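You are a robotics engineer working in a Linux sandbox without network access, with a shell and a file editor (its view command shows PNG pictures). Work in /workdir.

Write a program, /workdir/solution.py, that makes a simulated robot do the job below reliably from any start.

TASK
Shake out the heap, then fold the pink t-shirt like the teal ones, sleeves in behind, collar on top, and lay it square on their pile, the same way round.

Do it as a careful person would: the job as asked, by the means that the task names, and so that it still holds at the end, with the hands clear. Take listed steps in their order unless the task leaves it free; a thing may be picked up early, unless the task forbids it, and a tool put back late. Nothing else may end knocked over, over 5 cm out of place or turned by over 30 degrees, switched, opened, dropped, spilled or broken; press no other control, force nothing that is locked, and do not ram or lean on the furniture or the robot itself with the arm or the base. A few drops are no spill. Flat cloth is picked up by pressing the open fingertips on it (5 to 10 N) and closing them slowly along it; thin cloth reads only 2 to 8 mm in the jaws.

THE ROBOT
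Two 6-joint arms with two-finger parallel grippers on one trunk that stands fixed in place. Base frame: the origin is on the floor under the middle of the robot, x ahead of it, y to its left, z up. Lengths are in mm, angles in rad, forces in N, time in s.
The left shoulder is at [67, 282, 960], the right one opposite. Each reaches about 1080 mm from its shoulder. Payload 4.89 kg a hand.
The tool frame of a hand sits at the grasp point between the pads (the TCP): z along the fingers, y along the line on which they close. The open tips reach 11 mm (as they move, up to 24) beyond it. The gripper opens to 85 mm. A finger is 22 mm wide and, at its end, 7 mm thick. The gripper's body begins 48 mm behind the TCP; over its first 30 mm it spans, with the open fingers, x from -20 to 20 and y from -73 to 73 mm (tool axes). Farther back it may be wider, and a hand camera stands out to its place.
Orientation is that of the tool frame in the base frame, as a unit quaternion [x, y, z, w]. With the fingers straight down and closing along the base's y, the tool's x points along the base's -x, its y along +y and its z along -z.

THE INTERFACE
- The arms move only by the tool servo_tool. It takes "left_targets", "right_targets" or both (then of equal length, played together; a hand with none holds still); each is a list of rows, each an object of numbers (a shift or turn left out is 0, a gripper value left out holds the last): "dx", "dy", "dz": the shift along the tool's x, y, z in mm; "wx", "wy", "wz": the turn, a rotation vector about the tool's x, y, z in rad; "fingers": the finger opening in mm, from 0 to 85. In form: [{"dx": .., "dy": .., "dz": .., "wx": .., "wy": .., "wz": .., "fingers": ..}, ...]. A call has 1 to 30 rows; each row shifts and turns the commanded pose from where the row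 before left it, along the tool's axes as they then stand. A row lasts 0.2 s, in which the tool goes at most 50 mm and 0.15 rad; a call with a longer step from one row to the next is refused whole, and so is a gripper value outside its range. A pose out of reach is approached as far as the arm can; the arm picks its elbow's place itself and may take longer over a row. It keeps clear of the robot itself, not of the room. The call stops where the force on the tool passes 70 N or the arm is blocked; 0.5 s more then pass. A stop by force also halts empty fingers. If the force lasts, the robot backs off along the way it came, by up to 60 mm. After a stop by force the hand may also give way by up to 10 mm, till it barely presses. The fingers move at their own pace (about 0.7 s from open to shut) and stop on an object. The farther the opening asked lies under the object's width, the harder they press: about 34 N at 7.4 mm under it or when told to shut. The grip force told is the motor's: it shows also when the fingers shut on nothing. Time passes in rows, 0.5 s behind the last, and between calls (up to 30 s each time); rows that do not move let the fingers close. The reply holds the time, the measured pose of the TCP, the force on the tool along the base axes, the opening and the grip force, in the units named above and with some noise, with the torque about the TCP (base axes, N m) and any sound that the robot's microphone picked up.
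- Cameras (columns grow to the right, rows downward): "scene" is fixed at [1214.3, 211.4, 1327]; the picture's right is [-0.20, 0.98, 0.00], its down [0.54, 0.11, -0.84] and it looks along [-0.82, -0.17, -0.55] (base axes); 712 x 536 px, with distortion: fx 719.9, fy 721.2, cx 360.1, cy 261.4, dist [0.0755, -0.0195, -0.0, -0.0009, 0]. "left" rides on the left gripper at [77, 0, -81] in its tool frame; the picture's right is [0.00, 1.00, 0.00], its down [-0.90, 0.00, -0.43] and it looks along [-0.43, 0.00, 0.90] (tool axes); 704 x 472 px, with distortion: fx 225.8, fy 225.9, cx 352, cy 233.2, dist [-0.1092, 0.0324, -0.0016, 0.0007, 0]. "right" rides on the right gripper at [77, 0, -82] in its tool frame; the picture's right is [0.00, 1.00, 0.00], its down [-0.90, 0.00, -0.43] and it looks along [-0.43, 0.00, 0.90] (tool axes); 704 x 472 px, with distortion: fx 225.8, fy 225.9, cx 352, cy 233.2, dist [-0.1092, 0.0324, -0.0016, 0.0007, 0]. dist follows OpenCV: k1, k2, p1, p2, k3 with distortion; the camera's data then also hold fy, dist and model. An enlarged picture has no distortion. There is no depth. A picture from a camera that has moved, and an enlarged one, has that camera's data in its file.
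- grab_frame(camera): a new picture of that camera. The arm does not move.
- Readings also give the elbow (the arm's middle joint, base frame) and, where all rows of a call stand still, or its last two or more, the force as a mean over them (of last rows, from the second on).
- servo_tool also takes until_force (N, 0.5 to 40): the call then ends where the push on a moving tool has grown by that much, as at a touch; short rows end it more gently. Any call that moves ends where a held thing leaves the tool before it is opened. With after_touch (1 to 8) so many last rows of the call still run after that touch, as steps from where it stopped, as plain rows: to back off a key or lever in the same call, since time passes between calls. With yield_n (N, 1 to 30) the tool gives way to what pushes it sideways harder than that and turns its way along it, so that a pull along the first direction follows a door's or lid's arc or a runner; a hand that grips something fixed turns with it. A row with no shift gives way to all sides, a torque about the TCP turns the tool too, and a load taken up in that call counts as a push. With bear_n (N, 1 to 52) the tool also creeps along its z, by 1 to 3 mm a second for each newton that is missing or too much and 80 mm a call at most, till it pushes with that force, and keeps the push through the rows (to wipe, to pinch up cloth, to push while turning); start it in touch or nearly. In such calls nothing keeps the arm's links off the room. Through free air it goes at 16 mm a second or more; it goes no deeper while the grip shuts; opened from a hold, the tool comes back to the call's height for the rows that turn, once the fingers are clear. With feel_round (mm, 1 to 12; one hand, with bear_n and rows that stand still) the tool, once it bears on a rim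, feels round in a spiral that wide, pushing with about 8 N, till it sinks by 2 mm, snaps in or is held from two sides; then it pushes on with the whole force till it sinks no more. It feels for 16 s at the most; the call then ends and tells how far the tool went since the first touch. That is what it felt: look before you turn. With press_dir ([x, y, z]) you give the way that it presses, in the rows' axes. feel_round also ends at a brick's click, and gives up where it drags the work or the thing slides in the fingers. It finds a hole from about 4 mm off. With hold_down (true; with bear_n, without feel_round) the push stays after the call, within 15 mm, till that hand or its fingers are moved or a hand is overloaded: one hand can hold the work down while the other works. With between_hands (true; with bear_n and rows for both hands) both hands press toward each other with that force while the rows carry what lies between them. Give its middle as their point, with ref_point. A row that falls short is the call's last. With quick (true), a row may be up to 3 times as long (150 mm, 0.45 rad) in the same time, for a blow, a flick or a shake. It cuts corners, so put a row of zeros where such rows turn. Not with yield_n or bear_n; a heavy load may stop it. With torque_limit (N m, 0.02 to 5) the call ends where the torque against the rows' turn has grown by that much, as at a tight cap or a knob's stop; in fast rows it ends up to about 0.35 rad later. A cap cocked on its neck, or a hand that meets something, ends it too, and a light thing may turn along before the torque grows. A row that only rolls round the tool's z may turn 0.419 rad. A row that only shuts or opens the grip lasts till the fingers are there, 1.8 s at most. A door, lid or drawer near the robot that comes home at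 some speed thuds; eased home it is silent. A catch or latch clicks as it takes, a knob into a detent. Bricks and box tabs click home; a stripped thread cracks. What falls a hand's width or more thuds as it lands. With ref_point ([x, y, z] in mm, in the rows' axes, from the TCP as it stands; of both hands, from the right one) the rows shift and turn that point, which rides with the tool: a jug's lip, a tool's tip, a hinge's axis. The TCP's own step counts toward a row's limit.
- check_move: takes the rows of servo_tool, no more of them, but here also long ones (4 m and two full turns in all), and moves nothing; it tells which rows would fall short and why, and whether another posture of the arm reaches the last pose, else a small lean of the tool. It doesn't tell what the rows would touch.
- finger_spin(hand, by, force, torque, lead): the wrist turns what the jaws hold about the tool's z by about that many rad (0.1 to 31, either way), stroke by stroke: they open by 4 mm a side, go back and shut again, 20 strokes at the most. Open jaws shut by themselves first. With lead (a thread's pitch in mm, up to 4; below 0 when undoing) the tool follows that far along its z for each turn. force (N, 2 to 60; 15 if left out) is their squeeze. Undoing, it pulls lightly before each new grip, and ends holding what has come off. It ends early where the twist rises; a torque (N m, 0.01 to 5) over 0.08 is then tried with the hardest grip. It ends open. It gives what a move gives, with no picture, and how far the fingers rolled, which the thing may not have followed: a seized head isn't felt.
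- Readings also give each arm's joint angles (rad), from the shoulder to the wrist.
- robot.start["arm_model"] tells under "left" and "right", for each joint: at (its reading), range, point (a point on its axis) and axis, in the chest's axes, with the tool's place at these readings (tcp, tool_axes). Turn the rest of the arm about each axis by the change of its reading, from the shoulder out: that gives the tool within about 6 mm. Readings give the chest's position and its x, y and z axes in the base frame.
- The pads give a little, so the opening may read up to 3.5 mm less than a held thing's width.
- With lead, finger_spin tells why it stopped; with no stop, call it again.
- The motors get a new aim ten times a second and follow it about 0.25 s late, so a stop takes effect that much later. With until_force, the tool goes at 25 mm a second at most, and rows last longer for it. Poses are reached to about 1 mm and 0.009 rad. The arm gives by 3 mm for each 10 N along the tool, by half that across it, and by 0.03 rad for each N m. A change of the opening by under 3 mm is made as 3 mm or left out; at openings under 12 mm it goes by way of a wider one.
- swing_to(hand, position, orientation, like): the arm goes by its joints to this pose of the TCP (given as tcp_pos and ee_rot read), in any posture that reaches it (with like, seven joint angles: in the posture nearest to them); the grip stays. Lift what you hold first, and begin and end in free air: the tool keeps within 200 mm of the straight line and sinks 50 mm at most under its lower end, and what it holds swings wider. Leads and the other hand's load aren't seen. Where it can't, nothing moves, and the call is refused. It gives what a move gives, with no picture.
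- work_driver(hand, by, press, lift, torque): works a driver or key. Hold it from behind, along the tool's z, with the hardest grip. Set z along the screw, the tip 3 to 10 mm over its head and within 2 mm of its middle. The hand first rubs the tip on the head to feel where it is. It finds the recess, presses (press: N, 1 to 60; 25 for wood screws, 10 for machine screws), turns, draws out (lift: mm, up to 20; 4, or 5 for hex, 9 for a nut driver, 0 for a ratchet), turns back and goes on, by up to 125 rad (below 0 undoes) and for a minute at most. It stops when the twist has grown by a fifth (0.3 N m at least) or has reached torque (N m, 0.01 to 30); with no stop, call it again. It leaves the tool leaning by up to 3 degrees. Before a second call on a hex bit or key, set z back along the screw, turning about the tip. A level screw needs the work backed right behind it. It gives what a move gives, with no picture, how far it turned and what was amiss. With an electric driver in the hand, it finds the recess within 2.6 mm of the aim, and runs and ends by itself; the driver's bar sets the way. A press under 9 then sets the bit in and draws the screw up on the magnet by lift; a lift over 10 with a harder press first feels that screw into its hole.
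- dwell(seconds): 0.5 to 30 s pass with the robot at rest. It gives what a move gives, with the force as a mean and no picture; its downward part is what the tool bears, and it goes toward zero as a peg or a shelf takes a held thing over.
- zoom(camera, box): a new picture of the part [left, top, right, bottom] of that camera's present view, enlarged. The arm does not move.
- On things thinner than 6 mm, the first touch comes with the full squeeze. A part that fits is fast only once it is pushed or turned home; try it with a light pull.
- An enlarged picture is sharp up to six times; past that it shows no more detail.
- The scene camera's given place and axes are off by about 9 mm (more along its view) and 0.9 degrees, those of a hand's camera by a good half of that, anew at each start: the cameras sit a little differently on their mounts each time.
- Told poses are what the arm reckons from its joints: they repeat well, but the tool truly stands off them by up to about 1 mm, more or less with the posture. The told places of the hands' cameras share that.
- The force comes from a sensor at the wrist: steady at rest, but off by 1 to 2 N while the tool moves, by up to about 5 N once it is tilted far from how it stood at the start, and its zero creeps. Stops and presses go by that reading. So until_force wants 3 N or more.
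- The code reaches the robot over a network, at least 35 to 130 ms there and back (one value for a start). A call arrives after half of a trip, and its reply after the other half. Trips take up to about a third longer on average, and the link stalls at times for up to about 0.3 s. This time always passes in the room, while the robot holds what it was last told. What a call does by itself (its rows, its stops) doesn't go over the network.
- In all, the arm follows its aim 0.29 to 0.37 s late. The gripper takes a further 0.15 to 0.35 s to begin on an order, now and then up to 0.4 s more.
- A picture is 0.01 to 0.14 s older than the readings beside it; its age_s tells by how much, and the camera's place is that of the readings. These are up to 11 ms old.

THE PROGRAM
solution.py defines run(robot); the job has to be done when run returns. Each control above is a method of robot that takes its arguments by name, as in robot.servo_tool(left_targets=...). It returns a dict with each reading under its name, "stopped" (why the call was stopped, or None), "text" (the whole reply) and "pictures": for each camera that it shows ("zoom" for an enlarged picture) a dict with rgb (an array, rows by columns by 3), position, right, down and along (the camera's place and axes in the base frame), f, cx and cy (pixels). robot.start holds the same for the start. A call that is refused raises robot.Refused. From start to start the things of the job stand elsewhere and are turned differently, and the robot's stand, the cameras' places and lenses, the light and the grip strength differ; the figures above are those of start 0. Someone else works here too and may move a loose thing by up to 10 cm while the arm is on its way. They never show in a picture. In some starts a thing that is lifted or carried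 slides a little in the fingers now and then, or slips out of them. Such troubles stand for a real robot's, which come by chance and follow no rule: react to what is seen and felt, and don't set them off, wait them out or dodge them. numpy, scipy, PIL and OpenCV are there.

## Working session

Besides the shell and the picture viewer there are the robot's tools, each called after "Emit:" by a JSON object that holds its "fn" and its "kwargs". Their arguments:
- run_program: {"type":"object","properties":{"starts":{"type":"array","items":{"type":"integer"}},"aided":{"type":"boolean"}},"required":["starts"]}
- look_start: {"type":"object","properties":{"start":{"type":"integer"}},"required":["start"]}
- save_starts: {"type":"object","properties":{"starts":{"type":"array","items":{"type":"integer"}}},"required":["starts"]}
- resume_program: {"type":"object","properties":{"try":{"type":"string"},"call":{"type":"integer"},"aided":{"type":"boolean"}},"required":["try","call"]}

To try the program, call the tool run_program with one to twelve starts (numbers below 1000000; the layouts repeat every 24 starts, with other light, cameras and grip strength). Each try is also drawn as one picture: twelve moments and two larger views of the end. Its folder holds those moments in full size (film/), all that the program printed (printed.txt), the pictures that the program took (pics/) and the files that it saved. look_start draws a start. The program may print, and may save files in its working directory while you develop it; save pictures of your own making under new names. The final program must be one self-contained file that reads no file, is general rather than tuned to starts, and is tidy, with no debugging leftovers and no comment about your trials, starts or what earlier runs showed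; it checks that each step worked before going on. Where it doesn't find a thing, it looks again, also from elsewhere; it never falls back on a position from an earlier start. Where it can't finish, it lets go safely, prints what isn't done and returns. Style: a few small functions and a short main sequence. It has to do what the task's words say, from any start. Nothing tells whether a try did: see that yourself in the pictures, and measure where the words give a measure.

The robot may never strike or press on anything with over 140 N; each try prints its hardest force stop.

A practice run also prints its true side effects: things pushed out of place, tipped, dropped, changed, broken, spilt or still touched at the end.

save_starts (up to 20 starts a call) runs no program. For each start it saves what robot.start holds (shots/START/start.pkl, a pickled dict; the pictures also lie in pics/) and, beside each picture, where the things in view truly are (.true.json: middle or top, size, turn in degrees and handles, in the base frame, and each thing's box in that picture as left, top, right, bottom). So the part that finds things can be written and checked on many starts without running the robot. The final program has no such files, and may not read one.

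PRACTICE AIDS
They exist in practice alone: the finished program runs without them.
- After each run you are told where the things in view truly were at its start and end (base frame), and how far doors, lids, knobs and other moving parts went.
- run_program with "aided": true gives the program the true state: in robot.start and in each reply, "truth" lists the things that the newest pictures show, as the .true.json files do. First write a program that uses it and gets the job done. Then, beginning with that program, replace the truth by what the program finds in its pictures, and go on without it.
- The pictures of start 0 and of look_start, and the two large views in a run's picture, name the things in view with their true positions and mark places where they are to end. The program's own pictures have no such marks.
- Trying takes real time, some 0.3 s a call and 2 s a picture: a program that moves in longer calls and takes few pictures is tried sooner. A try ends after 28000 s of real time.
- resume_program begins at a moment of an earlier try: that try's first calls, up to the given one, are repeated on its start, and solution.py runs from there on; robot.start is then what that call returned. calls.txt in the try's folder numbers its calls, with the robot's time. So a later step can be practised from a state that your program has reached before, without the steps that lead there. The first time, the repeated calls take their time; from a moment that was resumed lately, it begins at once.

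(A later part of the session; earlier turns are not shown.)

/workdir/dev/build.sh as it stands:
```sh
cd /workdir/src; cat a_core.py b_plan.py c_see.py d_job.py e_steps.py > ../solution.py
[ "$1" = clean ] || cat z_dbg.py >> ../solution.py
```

```bash
cd /workdir && cat src/c_see.py src/d_job.py
```

```text
# ---------------------------------------------------------------- seeing

def project(picture, points):
    """Pixel columns and rows of points in the base frame; -1 for those far out of view."""
    offset = np.asarray(points, np.float32) - np.float32(picture["position"])
    depth = np.maximum(offset @ np.float32(picture["along"]), 1e-3)
    x, y = (np.clip(offset @ np.float32(picture[axis]) / depth, -3, 3) for axis in ("right", "down"))
    k1, k2, p1, p2, k3 = (float(k) for k in picture.get("dist", np.zeros(5)))
    r2 = x * x + y * y
    gain = 1 + r2 * (k1 + r2 * (k2 + r2 * k3))
    column = picture["cx"] + picture["f"] * (x * gain + 2 * p1 * x * y + p2 * (r2 + 2 * x * x))
    row = picture["cy"] + picture.get("fy", picture["f"]) * (y * gain + 2 * p2 * x * y + p1 * (r2 + 2 * y * y))
    return np.where(r2 < 6, column, -1).astype(np.float32), np.where(r2 < 6, row, -1).astype(np.float32)


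class TopView:
    """A picture redrawn as seen from straight above on a level plane, with masks of its colours."""

    def __init__(self, picture, middle, height, half=360.0, cell=1.5):
        self.origin, self.cell = np.asarray(middle, float) - half, cell
        steps = np.arange(0, 2 * half, cell)
        self.places = np.stack(np.meshgrid(steps, steps), -1) + self.origin
        points = np.concatenate([self.places, np.full(self.places.shape[:2] + (1,), height)], -1)
        rgb = cv2.remap(np.ascontiguousarray(picture["rgb"]), *project(picture, points), cv2.INTER_LINEAR)
        self.seen = rgb.any(-1)
        smooth = cv2.GaussianBlur(rgb, (0, 0), 0.8).astype(np.float32)
        self.hsv = cv2.cvtColor(smooth, cv2.COLOR_RGB2HSV)
        woody = self.coloured(10, 50, 0.15, 70)
        if woody.mean() > 0.005:            # the table top tells the light's colour and strength
            smooth *= np.float32([180, 142, 114]) / np.median(smooth[woody], axis=0)
            self.hsv = cv2.cvtColor(smooth, cv2.COLOR_RGB2HSV)
        self.masks = {"wood": self.coloured(10, 50, 0.18, 80), "teal": self.coloured(165, 212, 0.3, 50),
                      "pink": self.coloured(290, 340, 0.3, 25) | self.coloured(290, 346, 0.3, 165)}

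    def coloured(self, low, high, least_saturation, least_value):
        hue, saturation, value = cv2.split(self.hsv)
        return (hue > low) & (hue < high) & (saturation > least_saturation) & (value > least_value)

    def confine(self, inside):
        """Given how far each cell lies inside the table's rim: any pink counts there, beyond it only a bright one."""
        self.masks["pink"] = ((inside > 15) & self.coloured(290, 355, 0.3, 25)
                              | (inside > -70) & self.coloured(290, 343, 0.3, 150))

    def disc(self, radius):
        return cv2.getStructuringElement(cv2.MORPH_ELLIPSE, (2 * int(radius / self.cell) + 1,) * 2)

    def shrunk(self, mask, by):
        return cv2.erode(mask.astype(np.uint8), self.disc(by), borderValue=0) > 0

    def blob(self, mask, grain=4.0):
        """The largest patch of a mask, without specks and holes."""
        labels, count = ndimage.label(cv2.morphologyEx(mask.astype(np.uint8), cv2.MORPH_OPEN, self.disc(grain)))
        if not count:
            return mask & False
        return ndimage.binary_fill_holes(labels == 1 + np.argmax(np.bincount(labels.ravel())[1:]))

    def outline(self, mask):
        contours = cv2.findContours(mask.astype(np.uint8), cv2.RETR_EXTERNAL, cv2.CHAIN_APPROX_NONE)[0]
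        return max(contours, key=len)[:, 0] * self.cell + self.origin


class Patch:
    """The largest thing of one colour in a view."""

    def __init__(self, view, colour, where=True):
        mask = view.blob(view.masks[colour] & where)
        self.points, self.area = view.places[mask], mask.sum() * view.cell ** 2
        if self.area < 5000:
            raise Trouble(f"nothing {colour} is in view")
        self.middle, self.outline = self.points.mean(0), view.outline(mask)
        self.whole = not (mask & ~view.shrunk(view.seen, 5)).any()
        self.print = view.places[view.shrunk(mask, 8) & view.shrunk(~view.masks[colour], 2)]
        self.shows_print = len(self.print) * view.cell ** 2 > 200

    def extent(self, angle):
        """The frame in the middle of the rectangle round it at a given bearing, and its half sides."""
        frame = Frame((0, 0), angle)
        local = frame.of(self.outline)
        return Frame(frame.at(*midway(local)), angle), np.ptp(local, axis=0) / 2

    def box(self, near):
        """The least rectangle round it at about a given bearing."""
        return min(map(self.extent, near + np.radians(np.arange(-45, 45, 0.5))), key=lambda box: box[1].prod())

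    def folded_box(self):
        """The rectangle round a folded shirt, heading away from the collar.

        The print runs across the chest, and the sloping shoulders leave the collar's end emptier than the fold's.
        """
        if not self.shows_print:
            raise Trouble("no print shows on the folded shirt")
        frame, half = self.extent(bearing(np.linalg.eigh(np.cov(self.print.T))[1][:, 0]))
        along = frame.of(self.points)[:, 0]
        turned = (along < 25 - half[0]).sum() > (along > half[0] - 25).sum()
        return Frame(frame.origin, frame.angle + np.pi * turned), half


def sighting(pictures):
    """The level at which the pictures agree best on the pink and the teal, and where these are at that level."""
    best = 0.6, None
    for level in range(550, 1000, 15):
        views = [TopView(picture, (750, 100), level, half=850, cell=9) for picture in pictures]
        seen, score, places = sum(view.seen * 1 for view in views), 0.0, []
        for colour in ("pink", "teal"):
            votes = sum(view.masks[colour] * 1 for view in views)
            mask = views[0].blob(votes >= 2, 18)
            if mask.sum() * views[0].cell ** 2 > 8000:
                places.append(np.average(views[0].places[mask], axis=0, weights=votes[mask]))
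                near = norm(views[0].places - places[-1]) < 300
                score += (votes * (votes - 1))[mask].sum() / (votes * (seen - 1))[near].sum()
        if len(places) == 2 and score > best[0]:
            best = score, (level, *places)
    return best[1]


# ---------------------------------------------------------------- the work place

class Job:
    """What is known of the table, the pile and the shirt, and the moves by which it is found out."""

    def __init__(self, robot):
        self.robot, self.rig = robot, Rig(robot)
        self.table = min(pose[2] for pose in self.rig.pose.values()) - 300      # until it is seen and felt
        self.rim = None                     # corners of the table top
        self.pile = self.pile_half = self.pile_top = None
        self.shirt = None                   # where it was last seen or put
        self.eye = self.scene = None        # the hand that looked last, and what the fixed camera showed then
        self.alarmed = False
        self.camera_shift = {}

    def on_table(self, points):
        """How far points lie inside the table's rim."""
        inward = across(unit(np.roll(self.rim, -1, 0) - self.rim))
        return (points @ inward.T - (self.rim * inward).sum(-1)).min(-1)

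    def off_board(self, points):
        return (np.abs(self.pile.of(points)) - self.pile_half).max(-1) - BOARD

    def clear(self, points):
        return np.minimum(self.on_table(points), self.off_board(points))

    def reach(self, points):
        """How far points lie from the nearer arm's base."""
        return np.min([arm.distance(points) for arm in self.rig.arm.values()], axis=0)

    def floor(self, points):
        return np.where(self.off_board(points) < 0, self.pile_top, self.table)

    def aside(self, hand, poses, place):
        """A pose for the other hand that keeps it away from this one's poses and from the work at a place."""
        busy = np.vstack(self.rig.arm[hand].links(np.array(poses))[1])
        work = np.array([[*place, self.table + 100, 290]])
        arm = self.rig.arm[OTHER[hand]]
        rests = [arm.base[:2] + 430 * heading(-arm.inward * outward) for outward in (-0.3, 0, 0.3, 0.6, 0.9)]
        options = np.array([self.rig.pose[OTHER[hand]]] + [arm.upright(rest, self.table + 320) for rest in rests])
        spheres = arm.links(options)[1]
        return options[np.argmax(4 * np.minimum(gap(spheres, busy), 50) + np.minimum(gap(spheres[:, 11:], work), 50))]

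    def travel(self, goals, fingers):
        for margin in (10, 40):
            steps = route(self.rig.arm, self.rig.pose, goals, margin)
            ways = {hand: [] for hand in HANDS}
            for a, b in zip(steps, steps[1:]):
                rows = max(max(norm(b[hand][:3] - a[hand][:3]) / 115, norm(b[hand][3:] - a[hand][3:]) / 0.4)
                           for hand in HANDS)
                for hand in HANDS:
                    ways[hand].extend(self.rig.arm[hand].swing(a[hand], b[hand], 2 + int(rows)))
            if self.rig.dash({hand: way[1:] for hand, way in ways.items()}, fingers=fingers):
                return
        raise Trouble("a hand did not get to its place")

    def send(self, hand, pose, place, fingers=70):
        self.travel({hand: pose, OTHER[hand]: self.aside(hand, [pose], place)}, fingers)

    def picture(self, hand, wide=False):
        if wide:
            picture = self.robot.grab_frame(camera=hand)["pictures"][hand]
        else:
            picture = self.robot.zoom(camera=hand, box=VIEW)["pictures"]["zoom"]
        shift = tool_axes(self.rig.pose[hand])[:, :2] @ self.camera_shift.get(hand, np.zeros(2))
        return {**picture, "position": picture["position"] - shift}

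    def search(self, pictures):
        """The rough level and places of the shirt and the pile; the hands look round until both are found."""
        for swing in (0.0, 0.6, -0.6):
            angles = {hand: swing + 0.2 * self.rig.arm[hand].inward for hand in HANDS}
            self.travel({hand: np.r_[self.rig.arm[hand].base[:2] + 450 * heading(angle), self.table + 480, angle, 0, 0]
                         for hand, angle in angles.items()}, 85)
            pictures = pictures + [self.picture(hand, wide=True) for hand in HANDS]
            if found := sighting(pictures):
                return found
        raise Trouble("the shirt and the pile were not both found")

    def calibrate(self, hand, place, colour):
        """Finds how a hand's camera sits: seen from one spot, a thing must not move as the hand turns."""
        arm, middles, turns = self.rig.arm[hand], [], []
        for _ in range(6):
            outward = place - arm.base[:2]
            spot = arm.base[:2] + unit(outward) * np.clip(norm(outward), 430, 660)
            yaw = bearing(outward) + (-1.3 if middles else 1.3)
            self.send(hand, np.r_[spot + CAMERA[0] * heading(yaw), self.table + 435, yaw, 0, 0], place)
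            view = TopView(self.picture(hand), place, self.table + 20)
            patch = Patch(view, colour, norm(view.places - place) < 280)
            if not patch.whole:
                place, middles, turns = patch.middle, [], []
                continue
            middles.append(patch.middle)
            turns.append(tool_axes(self.rig.pose[hand])[:2, :2])
            if len(middles) == 2:
                self.camera_shift[hand] = np.linalg.solve(turns[0] - turns[1], middles[0] - middles[1])
                return view, np.mean(middles, axis=0)
        raise Trouble(f"the {hand} camera gets no whole view")

    def feel(self, hand, place, start):
        """The height of what lies at a place, felt from a given height downward."""
        pose = self.rig.arm[hand].upright(place, self.table + HOVER + 20)
        self.send(hand, pose, place, fingers=0)
        self.rig.go({hand: [np.r_[pose[:2], start, pose[3:]]]})
        free = self.rig.push(hand)
        if self.rig.go({hand: [moved(self.rig.pose[hand], up=-200)]}, step=3, until_force=4):
            raise Trouble("nothing was felt under the hand")
        for _ in range(4):                  # a soft thing has given way
            if self.rig.push(hand) - free > 2.3:
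                self.rig.go({hand: [moved(self.rig.pose[hand], up=4)]})
        height = self.rig.pose[hand][2]
        self.rig.dash({hand: [pose]})
        return height

    def viewpoint(self, place):
        """The hand and the pose that give the steepest view of a place."""
        def options():
            for hand, tilt in itertools.product(self.camera_shift, (0, 0.12, 0.24, 0.36, 0.48, -0.12, -0.24)):
                arm = self.rig.arm[hand]
                yaw = bearing(place - arm.base[:2])
                pose = np.r_[0, 0, 0, yaw, tilt * heading(yaw)]
                camera = np.r_[place - 520 * np.sin(tilt + 0.14) * heading(yaw), self.table + 520 * np.cos(tilt)]
                pose[:3] = camera - tool_axes(pose) @ (CAMERA - TIP * UP)
                away = norm(pose[:2] - self.rig.pose[hand][:2])
                yield shortfall(arm.links(pose)[0]) + 3 * abs(tilt) + away / 1500, hand, pose
        return min(options(), key=lambda option: option[0])[1:]

    def look(self, place, colour, height):
        """The whole of the pink or teal thing that is expected at a place, its outline taken at a given height."""
        for _ in range(3):
            self.eye, pose = self.viewpoint(place)
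            self.send(self.eye, pose, place)
            view = TopView(self.picture(self.eye), place, height)
            if self.rim is not None:
                view.confine(self.on_table(view.places))
            try:
                patch = Patch(view, colour)
            except Trouble:
                place = self.search([])[1 + (colour == "teal")]
                continue
            if patch.whole and np.abs(patch.outline - place).max() < 350:
                return patch
            place = patch.middle
        raise Trouble(f"no whole view of the {colour} cloth")

    def look_at_shirt(self, thickness=2.0):
        patch = self.look(self.shirt, "pink", self.table + thickness)
        self.shirt, self.scene = midway(patch.outline), self.glance()
        return patch

    def glance(self):
        return TopView(self.robot.grab_frame(camera="scene")["pictures"]["scene"], midway(self.rim), self.table, 600, 3)

    def disturbed(self):
        """Tells whether the fixed camera shows the shirt elsewhere than at the last look, but never twice in a row."""
        before, now = self.scene, self.glance()
        changed = before.masks["wood"] & now.masks["pink"] | before.masks["pink"] & now.masks["wood"]
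        bright = np.minimum(before.hsv[..., 2], now.hsv[..., 2]) > 120          # the arms mirror both colours dimly
        area = now.shrunk(changed & bright & (self.on_table(now.places) > 0), 6).sum() * now.cell ** 2
        self.alarmed = area > 900 and not self.alarmed
        return self.alarmed

    def look_at_pile(self, place):
        self.pile, self.pile_half = self.look(place, "teal", self.pile_top - 14).folded_box()

    def table_in_view(self):
        """Points on the outline of the table top round the hand that looked last."""
        picture = self.picture(self.eye, wide=True)
        view = TopView(picture, picture["position"][:2], self.table, half=600, cell=3)
        near = norm(view.places - picture["position"][:2]) < 590
        return view.outline(view.blob(np.any(list(view.masks.values()), axis=0) & near, 15))

    def explore(self):
        level, self.shirt, pile = self.search(list(self.robot.start["pictures"].values()))
        self.table = level - 20
        hand = min(HANDS, key=lambda hand: self.rig.arm[hand].distance(pile))
        view, pile = self.calibrate(hand, pile, "teal")
        self.pile_top = self.feel(hand, pile, self.table + HOVER)
        bare = view.places[view.shrunk(view.masks["wood"], 35) & (norm(view.places - pile) > 220)]
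        spot = bare[np.argmin(np.abs(self.rig.arm[hand].distance(bare) - 580) + norm(bare - pile))]
        self.table = self.feel(hand, spot, self.pile_top)
        self.look_at_pile(pile)
        outline = self.table_in_view()
        if self.rig.arm[OTHER[hand]].distance(self.shirt) < 850:
            self.shirt = self.calibrate(OTHER[hand], self.shirt, "pink")[1]
        self.shirt = self.look(self.shirt, "pink", self.table).middle
        self.rim = cv2.convexHull(np.float32(np.vstack([outline, self.table_in_view()])))[:, 0].astype(float)

    def let_go(self):
        """Puts down what is held, opens the hands and lifts them clear."""
        poses = self.rig.pose
        lowered = {hand: [moved(pose, up=min(self.floor(pose[:2]) + 30 - pose[2], 0))] for hand, pose in poses.items()
                   if self.rim is not None and 0 < self.rig.reading[hand + "_gripper_width"] - HOLDING < 15}
        if lowered:
            self.rig.go(lowered)
        self.rig.go({hand: [poses[hand]] for hand in HANDS}, fingers=40)
        self.rig.go({hand: [moved(pose, up=max(self.table + HOVER + 50 - pose[2], 0))] for hand, pose in poses.items()})


# ---------------------------------------------------------------- pinching and carrying

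class Track:
    """The way of a point of the cloth: its places, its heights over the table and the bearings from the edge inward.

    One finger stays on the point while the other sweeps in from beyond the edge, or, crosswise, the fingers close
    on it from both sides, along the edge.
    """

    def __init__(self, places, heights, bearings, crosswise=False):
        self.places, self.heights, self.crosswise = np.asarray(places), heights, crosswise
        self.bearings = np.unwrap(np.broadcast_to(bearings, len(places)))


def arch(start, end, drop):
    """The track that lays a point of the cloth over onto another."""
    shares, rises = np.array([0, 0.15, 0.4, 0.6, 0.88, 1]), np.array([0, 0.23, 0.4, 0.4, 0.21, 0])
    heights = drop * shares + norm(end - start) * rises
    return Track(start + np.outer(shares, end - start), heights, bearing(end - start))


class Move:
    """Cloth pinched up by one hand or two and carried along their tracks."""

    def __init__(self, job, tracks, opening=44, thickness=0.0, twists=(0, 0.35, -0.35)):
        self.job, self.rig, self.tracks, self.opening, self.thickness = job, job.rig, tracks, opening, thickness
        self.cost, self.ways = np.inf, {}
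        for hands in itertools.permutations(HANDS, len(tracks)):
            cost, ways = postures([list(self.offers(hand, track, twists)) for hand, track in zip(hands, tracks)])
            if cost < self.cost:
                self.cost, self.ways = cost, dict(zip(hands, ways))

    def offers(self, hand, track, twists):
        arm = self.rig.arm[hand]
        quarter, sweep = (0, 0) if track.crosswise else (np.pi / 2, self.opening / 2)
        for twist in twists:
            inward = track.bearings + twist * np.linspace(1, 0, len(track.places))
            stops = np.c_[track.places, self.job.table + track.heights, inward + quarter]
            landing = stops[0] - np.r_[sweep * heading(inward[0]), 0, 0]
            stops = np.vstack([landing, landing, stops, stops[-1]])
            stops[[0, -1], 2] = self.job.table + HOVER
            roll = np.mean(stops[:, 3] - arm.azimuth(stops))
            for turn in np.pi * np.arange(-4, 5):
                if abs(roll + turn) < 2.95:
                    yield Way(arm, stops + [0, 0, 0, turn], self.job.floor, 6 * twist ** 2)

    def possible(self):
        """Tells whether the arms can go their ways and the open fingertips come down beside the board."""
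        tips = np.array([way[1, :2] + side * self.opening / 2 * tool_axes(way[1])[:2, 1]
                         for way in self.ways.values() for side in SIDES])
        return self.cost < OUT_OF_REACH and self.job.off_board(tips).min() > -5 and self.job.on_table(tips).min() > -20

    def approach(self):
        if not self.possible():
            raise OutOfReach("the cloth cannot be taken where it lies")
        goals = {hand: way[0] for hand, way in self.ways.items()}
        if len(goals) == 1:
            (hand, way), = self.ways.items()
            goals[OTHER[hand]] = self.job.aside(hand, way, self.job.shirt)
        self.job.travel(goals, self.opening)
        if self.job.disturbed():
            raise Trouble("the shirt was moved")

    def slide(self):
        """Follows the tracks without taking hold."""
        self.approach()
        self.rig.go({hand: [moved(way[1], up=25)] for hand, way in self.ways.items()})
        self.rig.go({hand: way[2:-1] for hand, way in self.ways.items()}, step=10)
        self.rig.dash({hand: way[-1:] for hand, way in self.ways.items()})

    def pinch(self):
        self.approach()
        empty = list(self.ways)
        for attempt in range(3):
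            self.close(empty, attempt)
            empty = [hand for hand in self.ways if not self.rig.holds(hand)]
            if not empty:
                return
        self.release()
        raise Trouble("the fingers did not catch the cloth")

    def close(self, hands, attempt):
        """Presses the open fingertips on the cloth and shuts them along it, further in at each attempt."""
        rig, landing, shut = self.rig, {}, {}
        shorter = TIP + 32.4 - np.sqrt(57.15 ** 2 - (self.opening / 2 - 5.3) ** 2)      # open fingers stand back
        for (hand, way), track in zip(self.ways.items(), self.tracks):
            inward = heading(track.bearings[0])
            further, tilt = 6 * attempt * inward, self.thickness / self.opening * inward
            up = self.thickness / 4 + 5.5 * norm(way[1, 4:]) - 1.3 - attempt
            shut[hand] = moved(way[2], further, up, tilt)
            landing[hand] = moved(way[1], further, up, tilt)
            landing[hand][:3] += shorter * tool_axes(landing[hand])[:, 2]
        if attempt:
            rig.go({hand: [moved(rig.pose[hand], up=12), moved(landing[hand], up=35)] for hand in hands},
                   fingers=self.opening)
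        if not rig.go({hand: [moved(landing[hand], up=20)] * 2 for hand in hands}):
            raise Trouble("a hand did not get down to the cloth")
        free = {hand: rig.push(hand) for hand in hands}
        for hand in hands:
            rig.pose[hand][:3] = rig.measured(hand)[:3]
        rig.go({hand: [moved(landing[hand], up=6), landing[hand]] for hand in hands})
        pushes = {hand: rig.push(hand) - free[hand] for hand in hands}
        missing = {hand: np.clip(push, 8, 11) - push for hand, push in pushes.items()}
        if max(map(abs, missing.values())) > 3:
            for hand in hands:
                landing[hand][2] -= 0.35 * missing[hand]
                shut[hand][2] -= 0.35 * missing[hand]
            rig.go({hand: [landing[hand]] for hand in hands})
        rig.go({hand: [(landing[hand] + shut[hand]) / 2, shut[hand], shut[hand]] for hand in hands}, fingers=0)
        rig.go({hand: [rig.pose[hand]] for hand in hands}, fingers=0)

    def carry(self, first=1, last=None, step=38.0):
        """Follows some rows of the tracks, and cuts a corner where an arm stalls.

        If a hand loses the cloth on the way, it is taken back the way it came.
        """
        paths = self.rig.paths({hand: way[2:-1][first:last] for hand, way in self.ways.items()}, step)
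        paths = {hand: np.vstack([self.rig.pose[hand], path]) for hand, path in paths.items()}
        row = 0
        for skip in (1, 3, 5):
            arrived = self.rig.go({hand: path[min(row + skip, len(path) - 1):] for hand, path in paths.items()})
            distances = sum(norm(path[:-1, :3] - self.rig.pose[hand][:3]) for hand, path in paths.items())
            row = distances.argmin()
            nearly_down = last is None and row > 0.75 * len(distances)
            if not (nearly_down or all(self.rig.holds(hand) for hand in paths)):
                break
            if arrived:
                return
        self.rig.go({hand: np.vstack([paths[hand][:row][::-1], way[first + 1:2:-1], moved(way[2], up=12)])
                     for hand, way in self.ways.items()})
        self.job.let_go()
        raise Trouble("the cloth could not be carried all the way")

    def stretch(self, row, slack):
        """Pulls the hands apart toward a row of the tracks until the cloth is taut, and keeps nearly that span.

        It eases toward the tracks' end, or the cloth would snap toward the hand that opens later.
        """
        poses, ways = self.rig.pose, {hand: way[2 + row:] for hand, way in self.ways.items()}
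        self.rig.go({hand: way[:1] for hand, way in ways.items()}, step=10, until_force=3)
        apart = ways["left"][0, :2] - ways["right"][0, :2]
        middle = (ways["left"][:, :2] + ways["right"][:, :2]) / 2
        spans = norm(poses["left"][:2] - poses["right"][:2]) - np.r_[[slack] * (len(middle) - 2), 32, 32]
        half = np.outer(spans / 2, unit(apart))
        ways["left"][:, :2], ways["right"][:, :2] = middle + half, middle - half

    def shake(self, row):
        """Swings the hands to and fro between a row of the tracks and the next."""
        self.rig.dash({hand: way[2 + row + np.array([0, 1, 0, 1, 1])] for hand, way in self.ways.items()})

    def release(self):
        poses = {hand: self.rig.pose[hand] for hand in self.ways}
        self.rig.go({hand: [pose] for hand, pose in poses.items()}, fingers=26)
        self.rig.dash({hand: [moved(pose, up=35), moved(pose, up=max(self.job.table + HOVER - pose[2], 50))]
                       for hand, pose in poses.items()}, fingers=26)

    def do(self):
        self.pinch()
        self.carry()
        self.release()
```

```bash
cd /workdir && head -c 29000 src/e_steps.py
```

```text
# ---------------------------------------------------------------- the moves of each step
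# A shirt's frame has its origin in the middle of the hem and heads for the collar.

HEM = np.array([140, -140])                 # its corners, to the left and right
TWISTS = (0, 0.3, -0.3, 0.55, -0.55)        # turns of the jaws that let two hands work close together


def between(start, end, shares):
    return [Frame(start.origin + share * (end.origin - start.origin),
                  start.angle + share * wrap(end.angle - start.angle)) for share in shares]


def shaking(job, lane, tips, heap):
    """Lifts the heap by two tips, which end left and right of the lane, and lays it down toward the collar's end."""
    inward = unit(heap.middle - tips)
    held = tips + 31 * inward
    start = Frame(held.mean(0), bearing(across(held[1] - held[0])))
    frames = between(start, Frame(lane.at(-55), lane.angle), (0.25, 0.5, 0.75, 1))
    slack = np.interp(heap.area / (2 * BODY * LENGTH), [0.28, 0.45], [40, 0])     # a tight heap holds more of it
    halves = np.linspace(norm(held[0] - held[1]) / 2 + 15, 145 + slack, 5)[1:]
    along, aside = np.array([(-55, 222), (-10, 206), (-100, 206), (40, 206), (195, 195)]).T
    heights = np.array([0, 120, 190, 250, 300, 320, 320, 320, 310, 160, 25])
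    tracks = []
    for side, point, way_in in zip(SIDES, held, inward):
        lifted = [frame.at(0, side * half) for frame, half in zip(frames, halves)]
        places = np.vstack([point, point - 15 * way_in, *lifted, lane.at(along, side * aside)])
        bearings = np.array([frame.angle for frame in frames] + [lane.angle] * 5) - side * np.pi / 2
        tracks.append(Track(places, heights, np.r_[[bearing(way_in)] * 2, bearings], crosswise=True))
    return Move(job, tracks, 45, twists=(0, 0.5, -0.5))


def spreading(job, lane, corners, over=False):
    """Lifts the shirt by its hem until it hangs, and lays it down in a lane: on the same face, or turned over."""
    hem, last = Frame(corners.mean(0), bearing(across(corners[1] - corners[0]))), lane.angle + np.pi * over
    frames = between(hem, Frame(lane.at(400), last), (0.3, 0.65))
    tracks = []
    for side, corner in zip(SIDES, corners):
        held = on_bare_table(job, corner + np.array([19, -13 * side]) @ hem.axes, hem.axes[0], 34)
        along, aside, heights = np.array([(400, 125, 440), (400, 155, 440), (465, 140, 415), (450, 140, 365),
                                          (236, 140, 188), (hem.of(held)[0] - 3, 128, 12)]).T
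        places = np.vstack([held, *(frame.at(0, 125 * side) for frame in frames),
                            lane.at(along, aside * (-side if over else side))])
        tracks.append(Track(places, np.r_[0, 170, 330, heights], [f.angle for f in (hem, *frames)] + [last] * 6))
    return Move(job, tracks, 34)


def on_bare_table(job, held, inward, lead):
    """Held points, moved inward together until the table is bare for a finger so far outside of each."""
    options = [held + depth * inward for depth in range(0, 90, 3)]
    return max(options, key=lambda option: min(np.min(job.clear(option - lead * inward)), 5))


def turning_in(job, shirt, points, utmost=BODY + 25):
    """Folds points of the shirt's edge, given as along and aside, over the line of the pile's width.

    A fold made by one hand alone runs slantwise: it comes out wider, and the hem's corner swings back.
    """
    tracks, alone = [], len(points) == 1
    for along, aside in points:
        side, along = np.sign(aside), min(along, 0.7 * LENGTH) if alone else along
        if along < 60:
            along = max(along + np.arange(0, 50, 15), key=lambda at: min(job.clear(shirt.at(at, aside + 22 * side)), 5))
        half = job.pile_half[1] - np.interp(along, [50, 130, 250], [15, 19, 13] if alone else [10, 8, 6])
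        held = on_bare_table(job, shirt.at(along, side * min(abs(aside) - 22, utmost)), -side * shirt.axes[1], 44)
        end = min(2 * half - abs(shirt.of(held)[1]), half - 25)
        tracks.append(arch(held, shirt.at(along + 12 * (alone and along < 60), side * end), 12))
    return Move(job, tracks)


def drawing(job, patch, shift):
    """Draws the shirt a little way over the table by its leading edge, with both hands if they can."""
    frame = Frame(patch.middle, bearing(shift))
    along, aside = frame.of(patch.outline).T
    for shares in ([0.2, 0.8], [0.5]):
        places = aside.min() + np.array(shares) * np.ptp(aside)
        edge = frame.at([along[np.abs(aside - place) < 6].max() - 22 for place in places], places)
        move = Move(job, [Track(held + np.outer([0, 0.3, 1], shift), np.array([0, 14, 12]), frame.angle + np.pi)
                          for held in on_bare_table(job, edge, -frame.axes[0], 44)])
        if move.possible():
            break
    return move


def halving(job, shirt, shoulders, length):
    """Folds the collar's end over onto the hem by two points of the shoulders' edge."""
    along, aside = np.transpose(shoulders)
    held = np.array([on_bare_table(job, point, -shirt.axes[0], 40) for point in shirt.at(along - 29, aside)])
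    ends = shirt.at(length - shirt.of(held)[:, 0] - 8, aside - aside.mean() + 4 * np.array(SIDES))
    return Move(job, [arch(start, end, 24) for start, end in zip(held, ends)], 35, thickness=3.0, twists=TWISTS)


def tucking(job, patch, angle):
    """Pushes back a cuff that peeps out at a side of the folded shirt, if there is one."""
    packet, half = patch.box(angle)
    along, aside = packet.of(patch.outline).T
    places = np.arange(22 - half[0], half[0] - 15, 3)
    for side in SIDES:
        edge = np.array([(side * aside)[np.abs(along - place) < 2].max() for place in places])
        bumps = ndimage.white_tophat(edge, 27, mode="nearest")
        if bumps.max() > 7.5:
            tip = bumps.argmax()
            way = packet.at(places[tip], side * (edge[tip] - bumps[tip] + np.array([bumps[tip] + 22, -11, 12])))
            return Move(job, [Track(way, np.array([0, 0, 3]), packet.angle - side * np.pi / 2)], 0, twists=(0,))


def towing(job, packet, half_length, asides=(0,)):
    """Draws the folded shirt onto the pile by its fold, so that its tail trails in straight."""
    pile, trail, rise = job.pile, 70, job.pile_top - job.table
    start, end = packet.at(half_length - 24 - trail), pile.at(half_length - 225 - trail)
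    lead = norm(end - start) / 3
    knots = np.array([start, start + lead * packet.axes[0], end - lead * pile.axes[0], end])
    t = np.linspace(0, 1, 6)[:, None]
    middles = np.hstack([(1 - t) ** 3, 3 * t * (1 - t) ** 2, 3 * t * t * (1 - t), t ** 3]) @ knots
    headings = unit(np.hstack([(1 - t) ** 2, 2 * t * (1 - t), t * t]) @ np.diff(knots, axis=0))
    short, over, twists = (10, [14, 26, 42, 70, 70], (0,)) if len(asides) == 1 else (14, [14, 62, 100, 95, 70], TWISTS)
    ahead = np.array([short, short + 29, 85, 150, 225, 310])
    places = np.vstack([middles + trail * headings, pile.at(half_length - ahead[3::-1])])
    headings = np.vstack([headings, [pile.axes[0]] * 4])
    heights = np.r_[0, np.interp(norm(places[1:] - pile.at(half_length)), ahead, [*(rise + np.array(over)), 35])]
    tracks = [Track(places + aside * across(headings), heights, bearing(-headings)) for aside in asides]
    return Move(job, tracks, 54, thickness=4.0, twists=twists)


# ---------------------------------------------------------------- where to work

def lack(margin, scale):
    return np.square(np.minimum(margin, 0) / scale)


def strain(job, lanes, along, aside):
    """Rough cost of having the two hands on either side of lanes."""
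    radii = np.array([[job.rig.arm[hand].distance(lanes.at(along, side * aside)) for hand, side in zip(HANDS, sides)]
                      for sides in (SIDES, SIDES[::-1])])
    return (lack(850 - radii, 100) + lack(990 - radii, 15) + lack(radii - 400, 70)).sum(1).min(0)


def best_lane(job, angles, rough, exact):
    """The best lane: for each bearing the best place by a rough cost, and among these by the cost of the moves."""
    steps = np.arange(-800, 801, 10)
    origins = job.pile.at(*np.meshgrid(steps, steps))
    origins = origins[job.clear(origins) > -60]
    options = []
    for angle in angles:
        costs = rough(Frame(origins, angle))
        options.append((costs.min(), Frame(origins[costs.argmin()], angle)))
    best = np.inf, None
    for cost, lane in sorted(options, key=lambda option: option[0]):
        if cost + 1 < best[0]:
            best = min(best, (cost + 0.4 * exact(lane), lane), key=lambda option: option[0])
    return best[1]


def folding_lane(job):
    """Where to fold the shirt: on the bare table, in reach of both hands, and heading for the pile."""
    def rough(lanes):
        cost = 2 * strain(job, lanes, LENGTH - 20, 68) + strain(job, lanes, 22, 140)
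        for side in SIDES:
            sleeve = lanes.at(0.75 * LENGTH, side * SLEEVE)
            cost += lack(940 - job.reach(lanes.at(0.6 * LENGTH, side * BODY)), 15)
            cost += lack(job.clear(lanes.at(0, side * BODY)) + 5, 10)
            cost += lack(job.clear(lanes.at(45, side * BODY)) - 30, 15)
            cost += lack(job.clear(lanes.at(LENGTH - 50, side * BODY)) - 20, 15)
            cost += lack(job.clear(lanes.at(LENGTH, side * 75)) - 25, 12)
            cost += lack(job.on_table(sleeve) + 15, 12) + lack(job.off_board(sleeve) - 10, 15)
        tow = job.pile.at(-195) - lanes.at(100)
        bends = np.square(wrap(bearing(tow) - lanes.angle)) + np.square(wrap(bearing(tow) - job.pile.angle))
        return cost + 6 * bends + lack(norm(tow) - 150, 50) + norm(tow) / 1000

    def exact(lane):
        cost = spreading(job, lane, lane.at(75, HEM)).cost
        cost += 2 * halving(job, lane, [(LENGTH - 18, 66 * side) for side in SIDES], LENGTH).cost
        for side in SIDES:
            cost += min(turning_in(job, lane, [(35, side * BODY), (0.75 * LENGTH, side * (SLEEVE - 20))]).cost, 8)
        return cost + towing(job, Frame(lane.at(LENGTH / 4), lane.angle), LENGTH / 4).cost

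    return best_lane(job, job.pile.angle + np.radians(np.arange(-70, 71, 10)), rough, exact)


def lane_on_the_way(job, lane, move_to, length, over=False):
    """Where a move is to lay the shirt down at some length, so that it can be taken on by its hem to the lane."""
    def rough(lanes):
        cost = strain(job, lanes, -75, 215) + strain(job, lanes, length - 30, 215) + strain(job, lanes, 0, 140)
        for side in SIDES:
            sleeve = lanes.at(length - 20, side * SLEEVE)
            cost += lack(job.clear(lanes.at(-45, side * 140)) - 20, 12)
            cost += lack(job.clear(lanes.at(length, side * BODY)), 15)
            cost += lack(job.on_table(sleeve) + 20, 40) + lack(job.off_board(sleeve) - 10, 15)
        return cost + wrap(lanes.angle - lane.angle) ** 2 + norm(lanes.at(-75) - lane.origin) / 500

    def exact(first):
        return move_to(first).cost + spreading(job, lane, first.at(0, HEM), over).cost

    return best_lane(job, lane.angle + np.radians(np.arange(-90, 91, 15)), rough, exact)


# ---------------------------------------------------------------- the steps

def alignment(values):
    """How closely values cluster."""
    return np.exp(-np.square((values[:, None] - values) / 6)).sum()


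class Shape:
    """The measures of a shirt that lies lengthwise at about a given bearing."""

    def __init__(self, patch, angle):
        frames = [Frame((0, 0), angle + turn) for turn in np.radians(np.arange(-30, 30.1, 0.5))]
        frame = max(frames, key=lambda frame: alignment(frame.of(patch.outline[::3])[:, 1]))
        along, aside = frame.of(patch.outline).T
        flanks = np.percentile(aside[np.abs(along - along.min() - 85) < 60], [25, 75])
        hem = np.median(along[(np.abs(aside - flanks.mean()) < 70) & (along < midway(along))])
        self.patch, self.frame = patch, Frame(frame.at(hem, flanks.mean()), frame.angle)
        self.along, self.aside = self.frame.of(patch.outline).T
        self.length, self.width = self.along.max(), np.ptp(flanks)
        self.flat = min(self.length / LENGTH, self.width / (2 * BODY), patch.area / (self.length * self.width)) > 0.9
        self.corners = patch.outline[[np.argmax(side * self.aside - 1.5 * self.along) for side in SIDES]]

    def skew(self, lane):
        return abs(wrap(self.frame.angle - lane.angle))


def open_shape(patch):
    """The shape of a shirt whose hem lies open, which shows as a square end as wide as the body; otherwise None."""
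    points, depth, half = patch.points[::7], 140, BODY - 4

    def squareness(angle):
        along, aside = Frame((0, 0), angle).of(points).T
        end = aside[along < np.percentile(along, 0.7) + depth]
        shared = np.sum(np.abs(end - np.median(end)) < half)
        return shared / (len(end) - shared + 2 * half * depth * len(points) / patch.area)

    angle = max(np.radians(np.arange(0, 360, 5)), key=squareness)
    if squareness(angle) > (0.88 if patch.area > 1.7 * BODY * LENGTH else 0.94):
        return Shape(patch, angle)


def attempts(count, step, *arguments):
    """Runs a step, and again if it meets with trouble."""
    for _ in range(count - 1):
        with contextlib.suppress(Trouble):
            return step(*arguments)
    return step(*arguments)


def tips_of(job, heap, turn):
    """Two far points of a heap's edge, in reach and on the bare table, the left one first.

    A heap that has been drawn out may hang by a diagonal, so its three tips take turns.
    """
    margins = np.minimum(job.clear(heap.outline), 960 - job.reach(heap.outline))
    edge = heap.outline[margins >= min(0, np.median(margins))]
    distances = norm(edge[:, None] - edge)
    tips = edge[list(np.unravel_index(distances.argmax(), distances.shape))]
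    if distances.max() > 330:
        third = edge[np.abs((edge - tips[0]) @ across(tips[1] - tips[0])).argmax()]
        tips = np.delete([*tips, third], (turn + 1) % 3, axis=0)
    return tips[np.argsort(-job.pile.of(tips)[:, 1])]


def shake_out(job, lane, tips, heap):
    """Hangs the shirt from two tips, shakes it and lays it down."""
    first = lane_on_the_way(job, lane, lambda first: shaking(job, first, tips, heap), 225)
    move = shaking(job, first, tips, heap)
    move.pinch()
    move.carry(1, 6, step=45)
    move.stretch(6, 8)
    move.shake(7)
    move.carry(9, step=45)
    move.release()
    job.shirt = first.at(95)


def spread(job, lane, shape):
    """Lays the shirt out by its hem: in the lane, or where it can be taken there by the next move."""
    over = shape.patch.shows_print if shape.flat else shape.skew(lane) > 2
    move = spreading(job, lane, shape.corners, over)
    if not move.possible():
        lane = lane_on_the_way(job, lane, lambda first: spreading(job, first, shape.corners), 350, over)
        move = spreading(job, lane, shape.corners)
    move.pinch()
    move.carry(1, 4, step=45)
    move.stretch(4, 4)
    move.carry(5, step=40)
    move.release()
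    job.shirt = lane.at(LENGTH / 2)


def open_out(job, lane):
    """Shakes the shirt out and spreads it until it lies in the lane, flat and face down."""
    for turn in range(10):
        patch = job.look_at_shirt()
        shape, away = open_shape(patch), patch.middle - lane.at(LENGTH / 2)
        with contextlib.suppress(Trouble):
            try:
                if not shape:
                    shake_out(job, lane, tips_of(job, patch, turn), patch)
                elif norm(away) > 40 and job.clear(shape.frame.origin) < 0:
                    drawing(job, patch, -1.3 * away).do()
                elif norm(away) > 40 or shape.skew(lane) > 0.25 or patch.shows_print or not shape.flat:
                    spread(job, lane, shape)
                else:
                    return shape
            except OutOfReach:
                drawing(job, patch, -80 * unit(away + 60 * unit(patch.middle))).do()
    raise Trouble("the shirt is not shaken out flat")


def collar(shirt, patch):
    along = shirt.of(patch.outline)[:, 0]
    return midway(patch.outline[along > along.max() - 20])


def sticking_out(job, shirt, patch, side):
    """The hem's corner and the cuff on one side, as far as they are not folded in."""
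    along, out = (shirt.of(patch.outline) * [1, side]).T
    parts = [(along > low) & (along < high) & (out > job.pile_half[1] + 25) for low, high in ((25, 50), (200, np.inf))]
    return [(midway(along[part & (out > out[part].max() - 12)]), side * out[part].max())
            for part in parts if part.any()]


def bulge(shirt, patch):
    """The point of a strip that lies farthest from its middle line."""
    along, aside = shirt.of(patch.outline).T
    widest = aside[np.abs(aside).argmax()]
    return max(np.median(along[np.abs(aside - widest) < 4]), 30), widest


def side_fold(job, shirt, patch, points):
    """The next move for the points of one side: all at once, or the first alone, or else the shirt drawn nearer."""
    for chosen, utmost in itertools.product((points, points[:1]), (BODY + 25, BODY, BODY - 15)):
        move = turning_in(job, shirt, chosen, utmost)
        if move.possible():
            return move
    return drawing(job, patch, -60 * np.sign(points[0][1]) * shirt.axes[1])


def fold_sides(job, shape):
    """Turns both sides in, sleeves and all, until the shirt is a strip as wide as the pile."""
    shirt = shape.frame
    sides = sorted(SIDES, key=lambda side: sum(arm.distance(shirt.at(LENGTH / 2, side * BODY))
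                                               for arm in job.rig.arm.values()))
    for _ in range(9):
        before = shape.patch
        first, second = (sticking_out(job, shirt, before, side) for side in sides)
        with contextlib.suppress(Trouble):
            side_fold(job, shirt, before, first or second or [bulge(shirt, before)]).do()
        shape = Shape(job.look_at_shirt(4.0), shirt.angle)
        shift = collar(shirt, shape.patch) - collar(shirt, before)
        if norm(shift) > 35:
            shirt = Frame(shirt.origin + shift, shirt.angle)
        if np.ptp(shape.aside) < 2 * job.pile_half[1] + 20:
            return shape
    if np.ptp(shape.aside) > 2 * job.pile_half[1] + 35:
        raise Trouble("the sleeves are not folded in")
    return shape


def fold_in_half(job, strip):
    """Folds the collar over onto the hem. Returns the folded shirt."""
    for _ in range(3):
        chest = strip.aside[(strip.along > strip.length - 90) & (strip.along < strip.length - 45)]
        places = midway(chest) + np.array(SIDES) * (np.ptp(chest) / 2 - 22)
        shoulders = [(strip.along[np.abs(strip.aside - place) < 6].max(), place) for place in places]
        with contextlib.suppress(Trouble):
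            halving(job, strip.frame, shoulders, strip.length).do()
            job.shirt = strip.frame.at(strip.length / 4)
        patch = job.look_at_shirt(8.0)
        if np.abs(patch.box(strip.frame.angle)[1] - job.pile_half).max() < 40:
            return patch
        strip = Shape(patch, strip.frame.angle)
        if strip.length < 0.85 * LENGTH:
            break
    raise Trouble("the shirt is not folded to the pile's size")


def tuck_in(job, patch, angle):
    for _ in range(3):
        move = tucking(job, patch, angle)
        if not (move and move.possible()):
            return
        with contextlib.suppress(Trouble):
            move.slide()
        patch = job.look_at_shirt(8.0)


def fold(job, lane):
    strip = fold_sides(job, open_out(job, lane))
    tuck_in(job, fold_in_half(job, strip), lane.angle)


def lay_on_pile(job, lane):
    """Returns by how many hands the shirt was held."""
    job.look_at_pile(job.pile.origin)
    packet, half = job.look_at_shirt(8.0).box(lane.angle)
    move = towing(job, packet, half[0], (58, -58))
    if move.cost > 20:
        move = towing(job, packet, half[0])
    move.do()
    job.shirt = job.pile.origin
    return len(move.ways)


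def smooth(job):
    """Spreads two fingers on the shirt to draw out the crease that a single hand leaves down its middle."""
    rig, hand = job.rig, min(HANDS, key=lambda hand: job.rig.arm[hand].distance(job.pile.origin))
    for along in (30, -20):
        above = rig.arm[hand].upright(job.pile.at(along), job.table + HOVER)
        above[3] += wrap(2 * (job.pile.angle - above[3])) / 2
        job.send(hand, above, job.shirt, fingers=30)
        rig.go({hand: [moved(above, up=job.pile_top - 8 - above[2])]}, step=10, until_force=4)
        rig.go({hand: [moved(rig.pose[hand], up=-2.5)]})
        rig.go({hand: [rig.pose[hand]]}, fingers=75)
        rig.go({hand: [above]})


def check_pile(job):
    shirt = job.look(job.pile.origin, "pink", job.pile_top + 10)
    local = job.pile.of(shirt.outline)
    if not shirt.shows_print or np.abs(np.abs([local.min(0), local.max(0)]) - job.pile_half).max() > 25:
        raise Trouble("the shirt does not lie square on the pile")


def run(robot):
    job = Job(robot)
    try:
        job.explore()
        lane = folding_lane(job)
        attempts(2, fold, job, lane)
        if attempts(3, lay_on_pile, job, lane) == 1:
            smooth(job)
        check_pile(job)
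    except (Trouble, robot.Refused) as trouble:
        job.let_go()
        print("Not done:", trouble)
```

```bash
cd /workdir && tail -c +29001 src/e_steps.py; cat src/z_dbg.py
```

```text
# ======== debugging wrapper
import time as _t, os as _os, pickle as _pk, traceback as _tb
DEFAULT=dict()
VARIANTS={k:dict(DEFAULT,**v) for k,v in {}.items()}
_log=open('log.txt','w')
def LOG(*a): _log.write(' '.join(map(str,a))+'\n'); _log.flush()
class Spy:
    def __init__(s,robot): s._r=robot; s.start=robot.start; s.Refused=robot.Refused; s.n=0
    def __getattr__(s,name):
        def f(**kw):
            t=_t.time(); r=getattr(s._r,name)(**kw); s.n+=1
            if name=='servo_tool':
                hs=[h for h in('left','right') if h+'_targets' in kw]
                LOG(s.n,'t',r['clock'],'dt%.0f'%(_t.time()-t),'rows',len(kw[hs[0]+'_targets']),*[f"{h[0]}:{r[h+'_tcp_pos']} F{r[h+'_ft_force']} w{r[h+'_gripper_width']} g{r[h+'_finger_force']}" for h in hs],(r['stopped'] or '')[:150],*[l[:200] for l in r['text'].split('\n') if l.split(':')[0] not in r and 'joints allow' not in l and not l.startswith('stopped')])
            else: LOG(s.n,name,kw)
            return r
        return f
def _wrap(owner,name,after=None,before=None):
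    get,put=(owner.__getitem__,owner.__setitem__) if isinstance(owner,dict) else (lambda n:getattr(owner,n),lambda n,v:setattr(owner,n,v))
    old=get(name)
    def new(*a,**k):
        if before: before(*a,**k)
        try: r=old(*a,**k)
        except Trouble as e: LOG('TROUBLE in',name,':',e); raise
        if after: after(r,*a,**k)
        return r
    put(name,new)
_S={'tag':'start'}
def _pic(r,job,hand,wide=False):
    q=dict(r); q['rgb']=cv2.imencode('.png',r['rgb'])[1]; _pk.dump(q,open(f'p{job.robot.n:03d}_{"wide" if wide else "zoom"}.pkl','wb'))
def _looked(r,job,place,colour,height):
    LOG('LOOK',_S['tag'] if colour=='pink' else 'pile',job.robot.n,'at',*np.int32(midway(r.outline) if height<job.table+30 else job.pile.origin if job.pile else place),int(height)-2,'%.3f'%((_S['lane'].angle if 'lane' in _S and height<job.table+30 else job.pile.angle if job.pile else np.pi/2)-np.pi/2),'area',int(r.area),'print',len(r.print),job.eye)
_wrap(Job,'picture',_pic); _wrap(Job,'look',_looked)
_wrap(Job,'search',lambda r,*a:LOG('search',r))
_wrap(Job,'calibrate',lambda r,job,hand,*a:LOG('shift',hand,np.round(job.camera_shift[hand],1)))
_wrap(Job,'feel',lambda r,*a,**k:LOG('felt %.1f'%r))
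_wrap(Job,'look_at_pile',lambda r,job,p:LOG('PILE',np.round(job.pile.origin,1),'%.1f'%np.degrees(job.pile.angle),np.round(2*job.pile_half)))
_wrap(Job,'explore',lambda r,job:LOG('RIM',np.int32(job.rim).tolist()))
_wrap(Job,'travel')
_wrap(Move,'pinch'); _wrap(Move,'approach',before=lambda m:LOG('MOVE cost %.1f'%m.cost,[(h[0],np.int32(w[2,:2]).tolist(),np.int32(w[-2,:2]).tolist(),'lean%.1f'%norm(w[2,4:]),'twist%.2f'%(wrap(2*(w[2,3]-t.bearings[0]+(0 if t.crosswise else np.pi/2)))/2)) for (h,w),t in zip(m.ways.items(),m.tracks)]))
_wrap(Move,'carry'); _wrap(Move,'stretch',lambda r,m,*a:LOG('span %.0f'%norm(m.rig.pose['left'][:2]-m.rig.pose['right'][:2])))
_G=globals()
_wrap(_G,'route',lambda r,*a:len(r)>2 and LOG('route legs',len(r)-1))
_wrap(_G,'lane_on_the_way',lambda r,job,*a:(_S.update(first=Frame(r.at(-75),r.angle)),LOG('FIRST',np.int32(r.origin),'rel %.0f'%np.degrees(r.angle-job.pile.angle))))
_wrap(_G,'folding_lane',lambda r,job:(_S.update(lane=r),LOG('LANE',np.int32(r.origin),'%.0f'%np.degrees(r.angle),'rel %.0f'%np.degrees(r.angle-job.pile.angle))))
_wrap(Shape,'__init__',lambda r,s,*a:LOG('measure',np.int32(s.frame.origin),'%.1f'%np.degrees(s.frame.angle),'L %.0f W %.0f all %.0f'%(s.length,s.width,np.ptp(s.aside)),'flat'*bool(s.flat)))
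def _dist(r,job): LOG('DISTURBED' if r else 'undisturbed')
def _gl(r,job): _S.setdefault('gl',[]).append(r); g=_S['gl'][-2:]; ch=g[0].masks['wood']&r.masks['pink']|g[0].masks['pink']&r.masks['wood']; LOG('glance pink',int(r.masks['pink'].sum()*9),'changed',int(r.shrunk(ch&(job.on_table(r.places)>0)&(np.minimum(g[0].hsv[...,2],r.hsv[...,2])>120),6).sum()*9))
_wrap(Job,'glance',_gl); _wrap(Job,'disturbed',_dist)
for _n in('open_out','fold','check_pile'): _wrap(_G,_n)
for _n,_tag in dict(shake_out='laid',spread='flat',fold_sides='strip',fold_in_half='half',tuck_in='tuck').items():
    _wrap(_G,_n,before=lambda *a,_n=_n,_tag=_tag,**k:(LOG('STEP',_n),_S.update(tag=_tag)))
_wrap(_G,'lay_on_pile',lambda *a,**k:_S.update(tag='placed'),lambda *a,**k:(LOG('STEP lay_on_pile'),_S.update(tag='again')))
_wrap(_G,'smooth',before=lambda job:(job.look(job.pile.origin,'pink',job.pile_top+10),_S.update(tag='smooth')))
_run=run
V={}
def run(robot):
    k=int(_os.getcwd().split('start')[-1].split('_')[0]); V.update(VARIANTS.get(k,DEFAULT)); LOG('variant',*[f'{a}={b}' for a,b in V.items() if b!=DEFAULT[a]])
    try: _run(Spy(robot))
    except Exception: LOG(_tb.format_exc()); raise
    LOG('END')
```

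```bash
cd /workdir && python - <<'E'
import glob,re
import numpy as np
rows=[]
for f in sorted(glob.glob('runs/02[456]_start*/log.txt')):
    L=open(f).read().split('\n')
    step=None
    for i,l in enumerate(L):
        if l.startswith('STEP'): step=l.split()[1]
        if l.startswith('span'):
            ws=[[float(x) for x in re.findall(r' w(-?[\d.]+)',m)] for m in (L[i-2],L[i-1],L[i+1],L[i+2])]
            rows.append((f.split('/')[1],step,ws))
for s in('shake_out','spread'):
    W=np.array([r[2][:3] for r in rows if r[1]==s and all(len(w)==2 for w in r[2][:3])])
    print(s,W.shape,'min',W.min((0,2)),'p5',np.percentile(W,5,axis=(0,2)),'med',np.median(W,axis=(0,2)))
for r in rows:
    if min(min(w) for w in r[2][:3] if w)<0.7: print(r)
E
grep -h TROUBLE runs/02[456]_start*/log.txt | sort | uniq -c; cat dev/resume.py; cat dev/ed.py
```

```text
shake_out (46, 3, 2) min [2.  1.5 0. ] p5 [3.5 3.2 3.2] med [4. 4. 4.]
spread (39, 3, 2) min [1.5 1.5 1.5] p5 [1.5 1.5 1.5] med [2. 2. 2.]
('024_start1131', 'shake_out', [[3.6, 4.4], [3.6, 1.5], [3.6, 0.0], [3.6, 0.0]])
      8 TROUBLE in approach : the cloth cannot be taken where it lies
      1 TROUBLE in approach : the shirt was moved
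      5 TROUBLE in carry : the cloth could not be carried all the way
      1 TROUBLE in fold : the shirt is not folded to the pile's size
      3 TROUBLE in fold : the shirt is not shaken out flat
      1 TROUBLE in fold_in_half : the shirt is not folded to the pile's size
      1 TROUBLE in lay_on_pile : the shirt was moved
      3 TROUBLE in open_out : the shirt is not shaken out flat
      8 TROUBLE in pinch : the cloth cannot be taken where it lies
      1 TROUBLE in pinch : the shirt was moved
      7 TROUBLE in shake_out : the cloth cannot be taken where it lies
      1 TROUBLE in shake_out : the cloth could not be carried all the way
      1 TROUBLE in spread : the cloth cannot be taken where it lies
"""resume.py RUN_startK 'code' ... : builds solution.py that rebuilds the job from a log and runs code"""
import sys,re,os,numpy as np
os.system('sh /workdir/dev/build.sh'); out='\nRES={}\n'
for name,code in zip(sys.argv[1::2],sys.argv[2::2]):
    t=open(f'/workdir/runs/{name}/log.txt').read(); num=lambda s:[float(x) for x in re.findall(r'-?\d+\.?\d*',s)]
    line=lambda k:[l[len(k):] for l in t.split('\n') if l.startswith(k)]
    st=dict(felt=[num(l)[0] for l in line('felt')],pile=num(line('PILE')[0]),rim=eval(line('RIM')[0]),lane=num(line('LANE')[0])[:3],shift={l.split()[0]:num(l) for l in line('shift')},code=code)
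    out+=f'RES[{name.split("start")[1]}]={st!r}\n'
out+='''
def _run(robot):
    st=RES[int(_os.getcwd().split('start')[-1].split('_')[0])]
    robot.start=dict(robot.start,arm_model={'left':{'point':[[60,420,0]]},'right':{'point':[[60,-420,0]]}})
    job=Job(robot); job.pile_top,job.table=st['felt']; p=st['pile']; job.pile=Frame(p[:2],np.radians(p[2])); job.pile_half=np.array(p[3:5])/2; job.rim=np.array(st['rim'],float)
    job.camera_shift={h:np.array(v) for h,v in st['shift'].items()}; lane=_S['lane']=Frame(st['lane'][:2],np.radians(st['lane'][2])); job.shirt=lane.at(100)
    LOG('RIM',st['rim']); LOG('PILE',np.round(job.pile.origin,1),'%.1f'%np.degrees(job.pile.angle))
    exec(st['code'],globals(),locals())
'''
open('/workdir/solution.py','a').write(out)
def sub(f,a,b):
    f='/workdir/src/'+f; s=open(f).read(); assert s.count(a)==1,(f,s.count(a),a); open(f,'w').write(s.replace(a,b))
def cut(f,a,b,new):
    f='/workdir/src/'+f; s=open(f).read(); i=s.index(a); j=s.index(b,i) if b else len(s); open(f,'w').write(s[:i]+new+s[j:])
```

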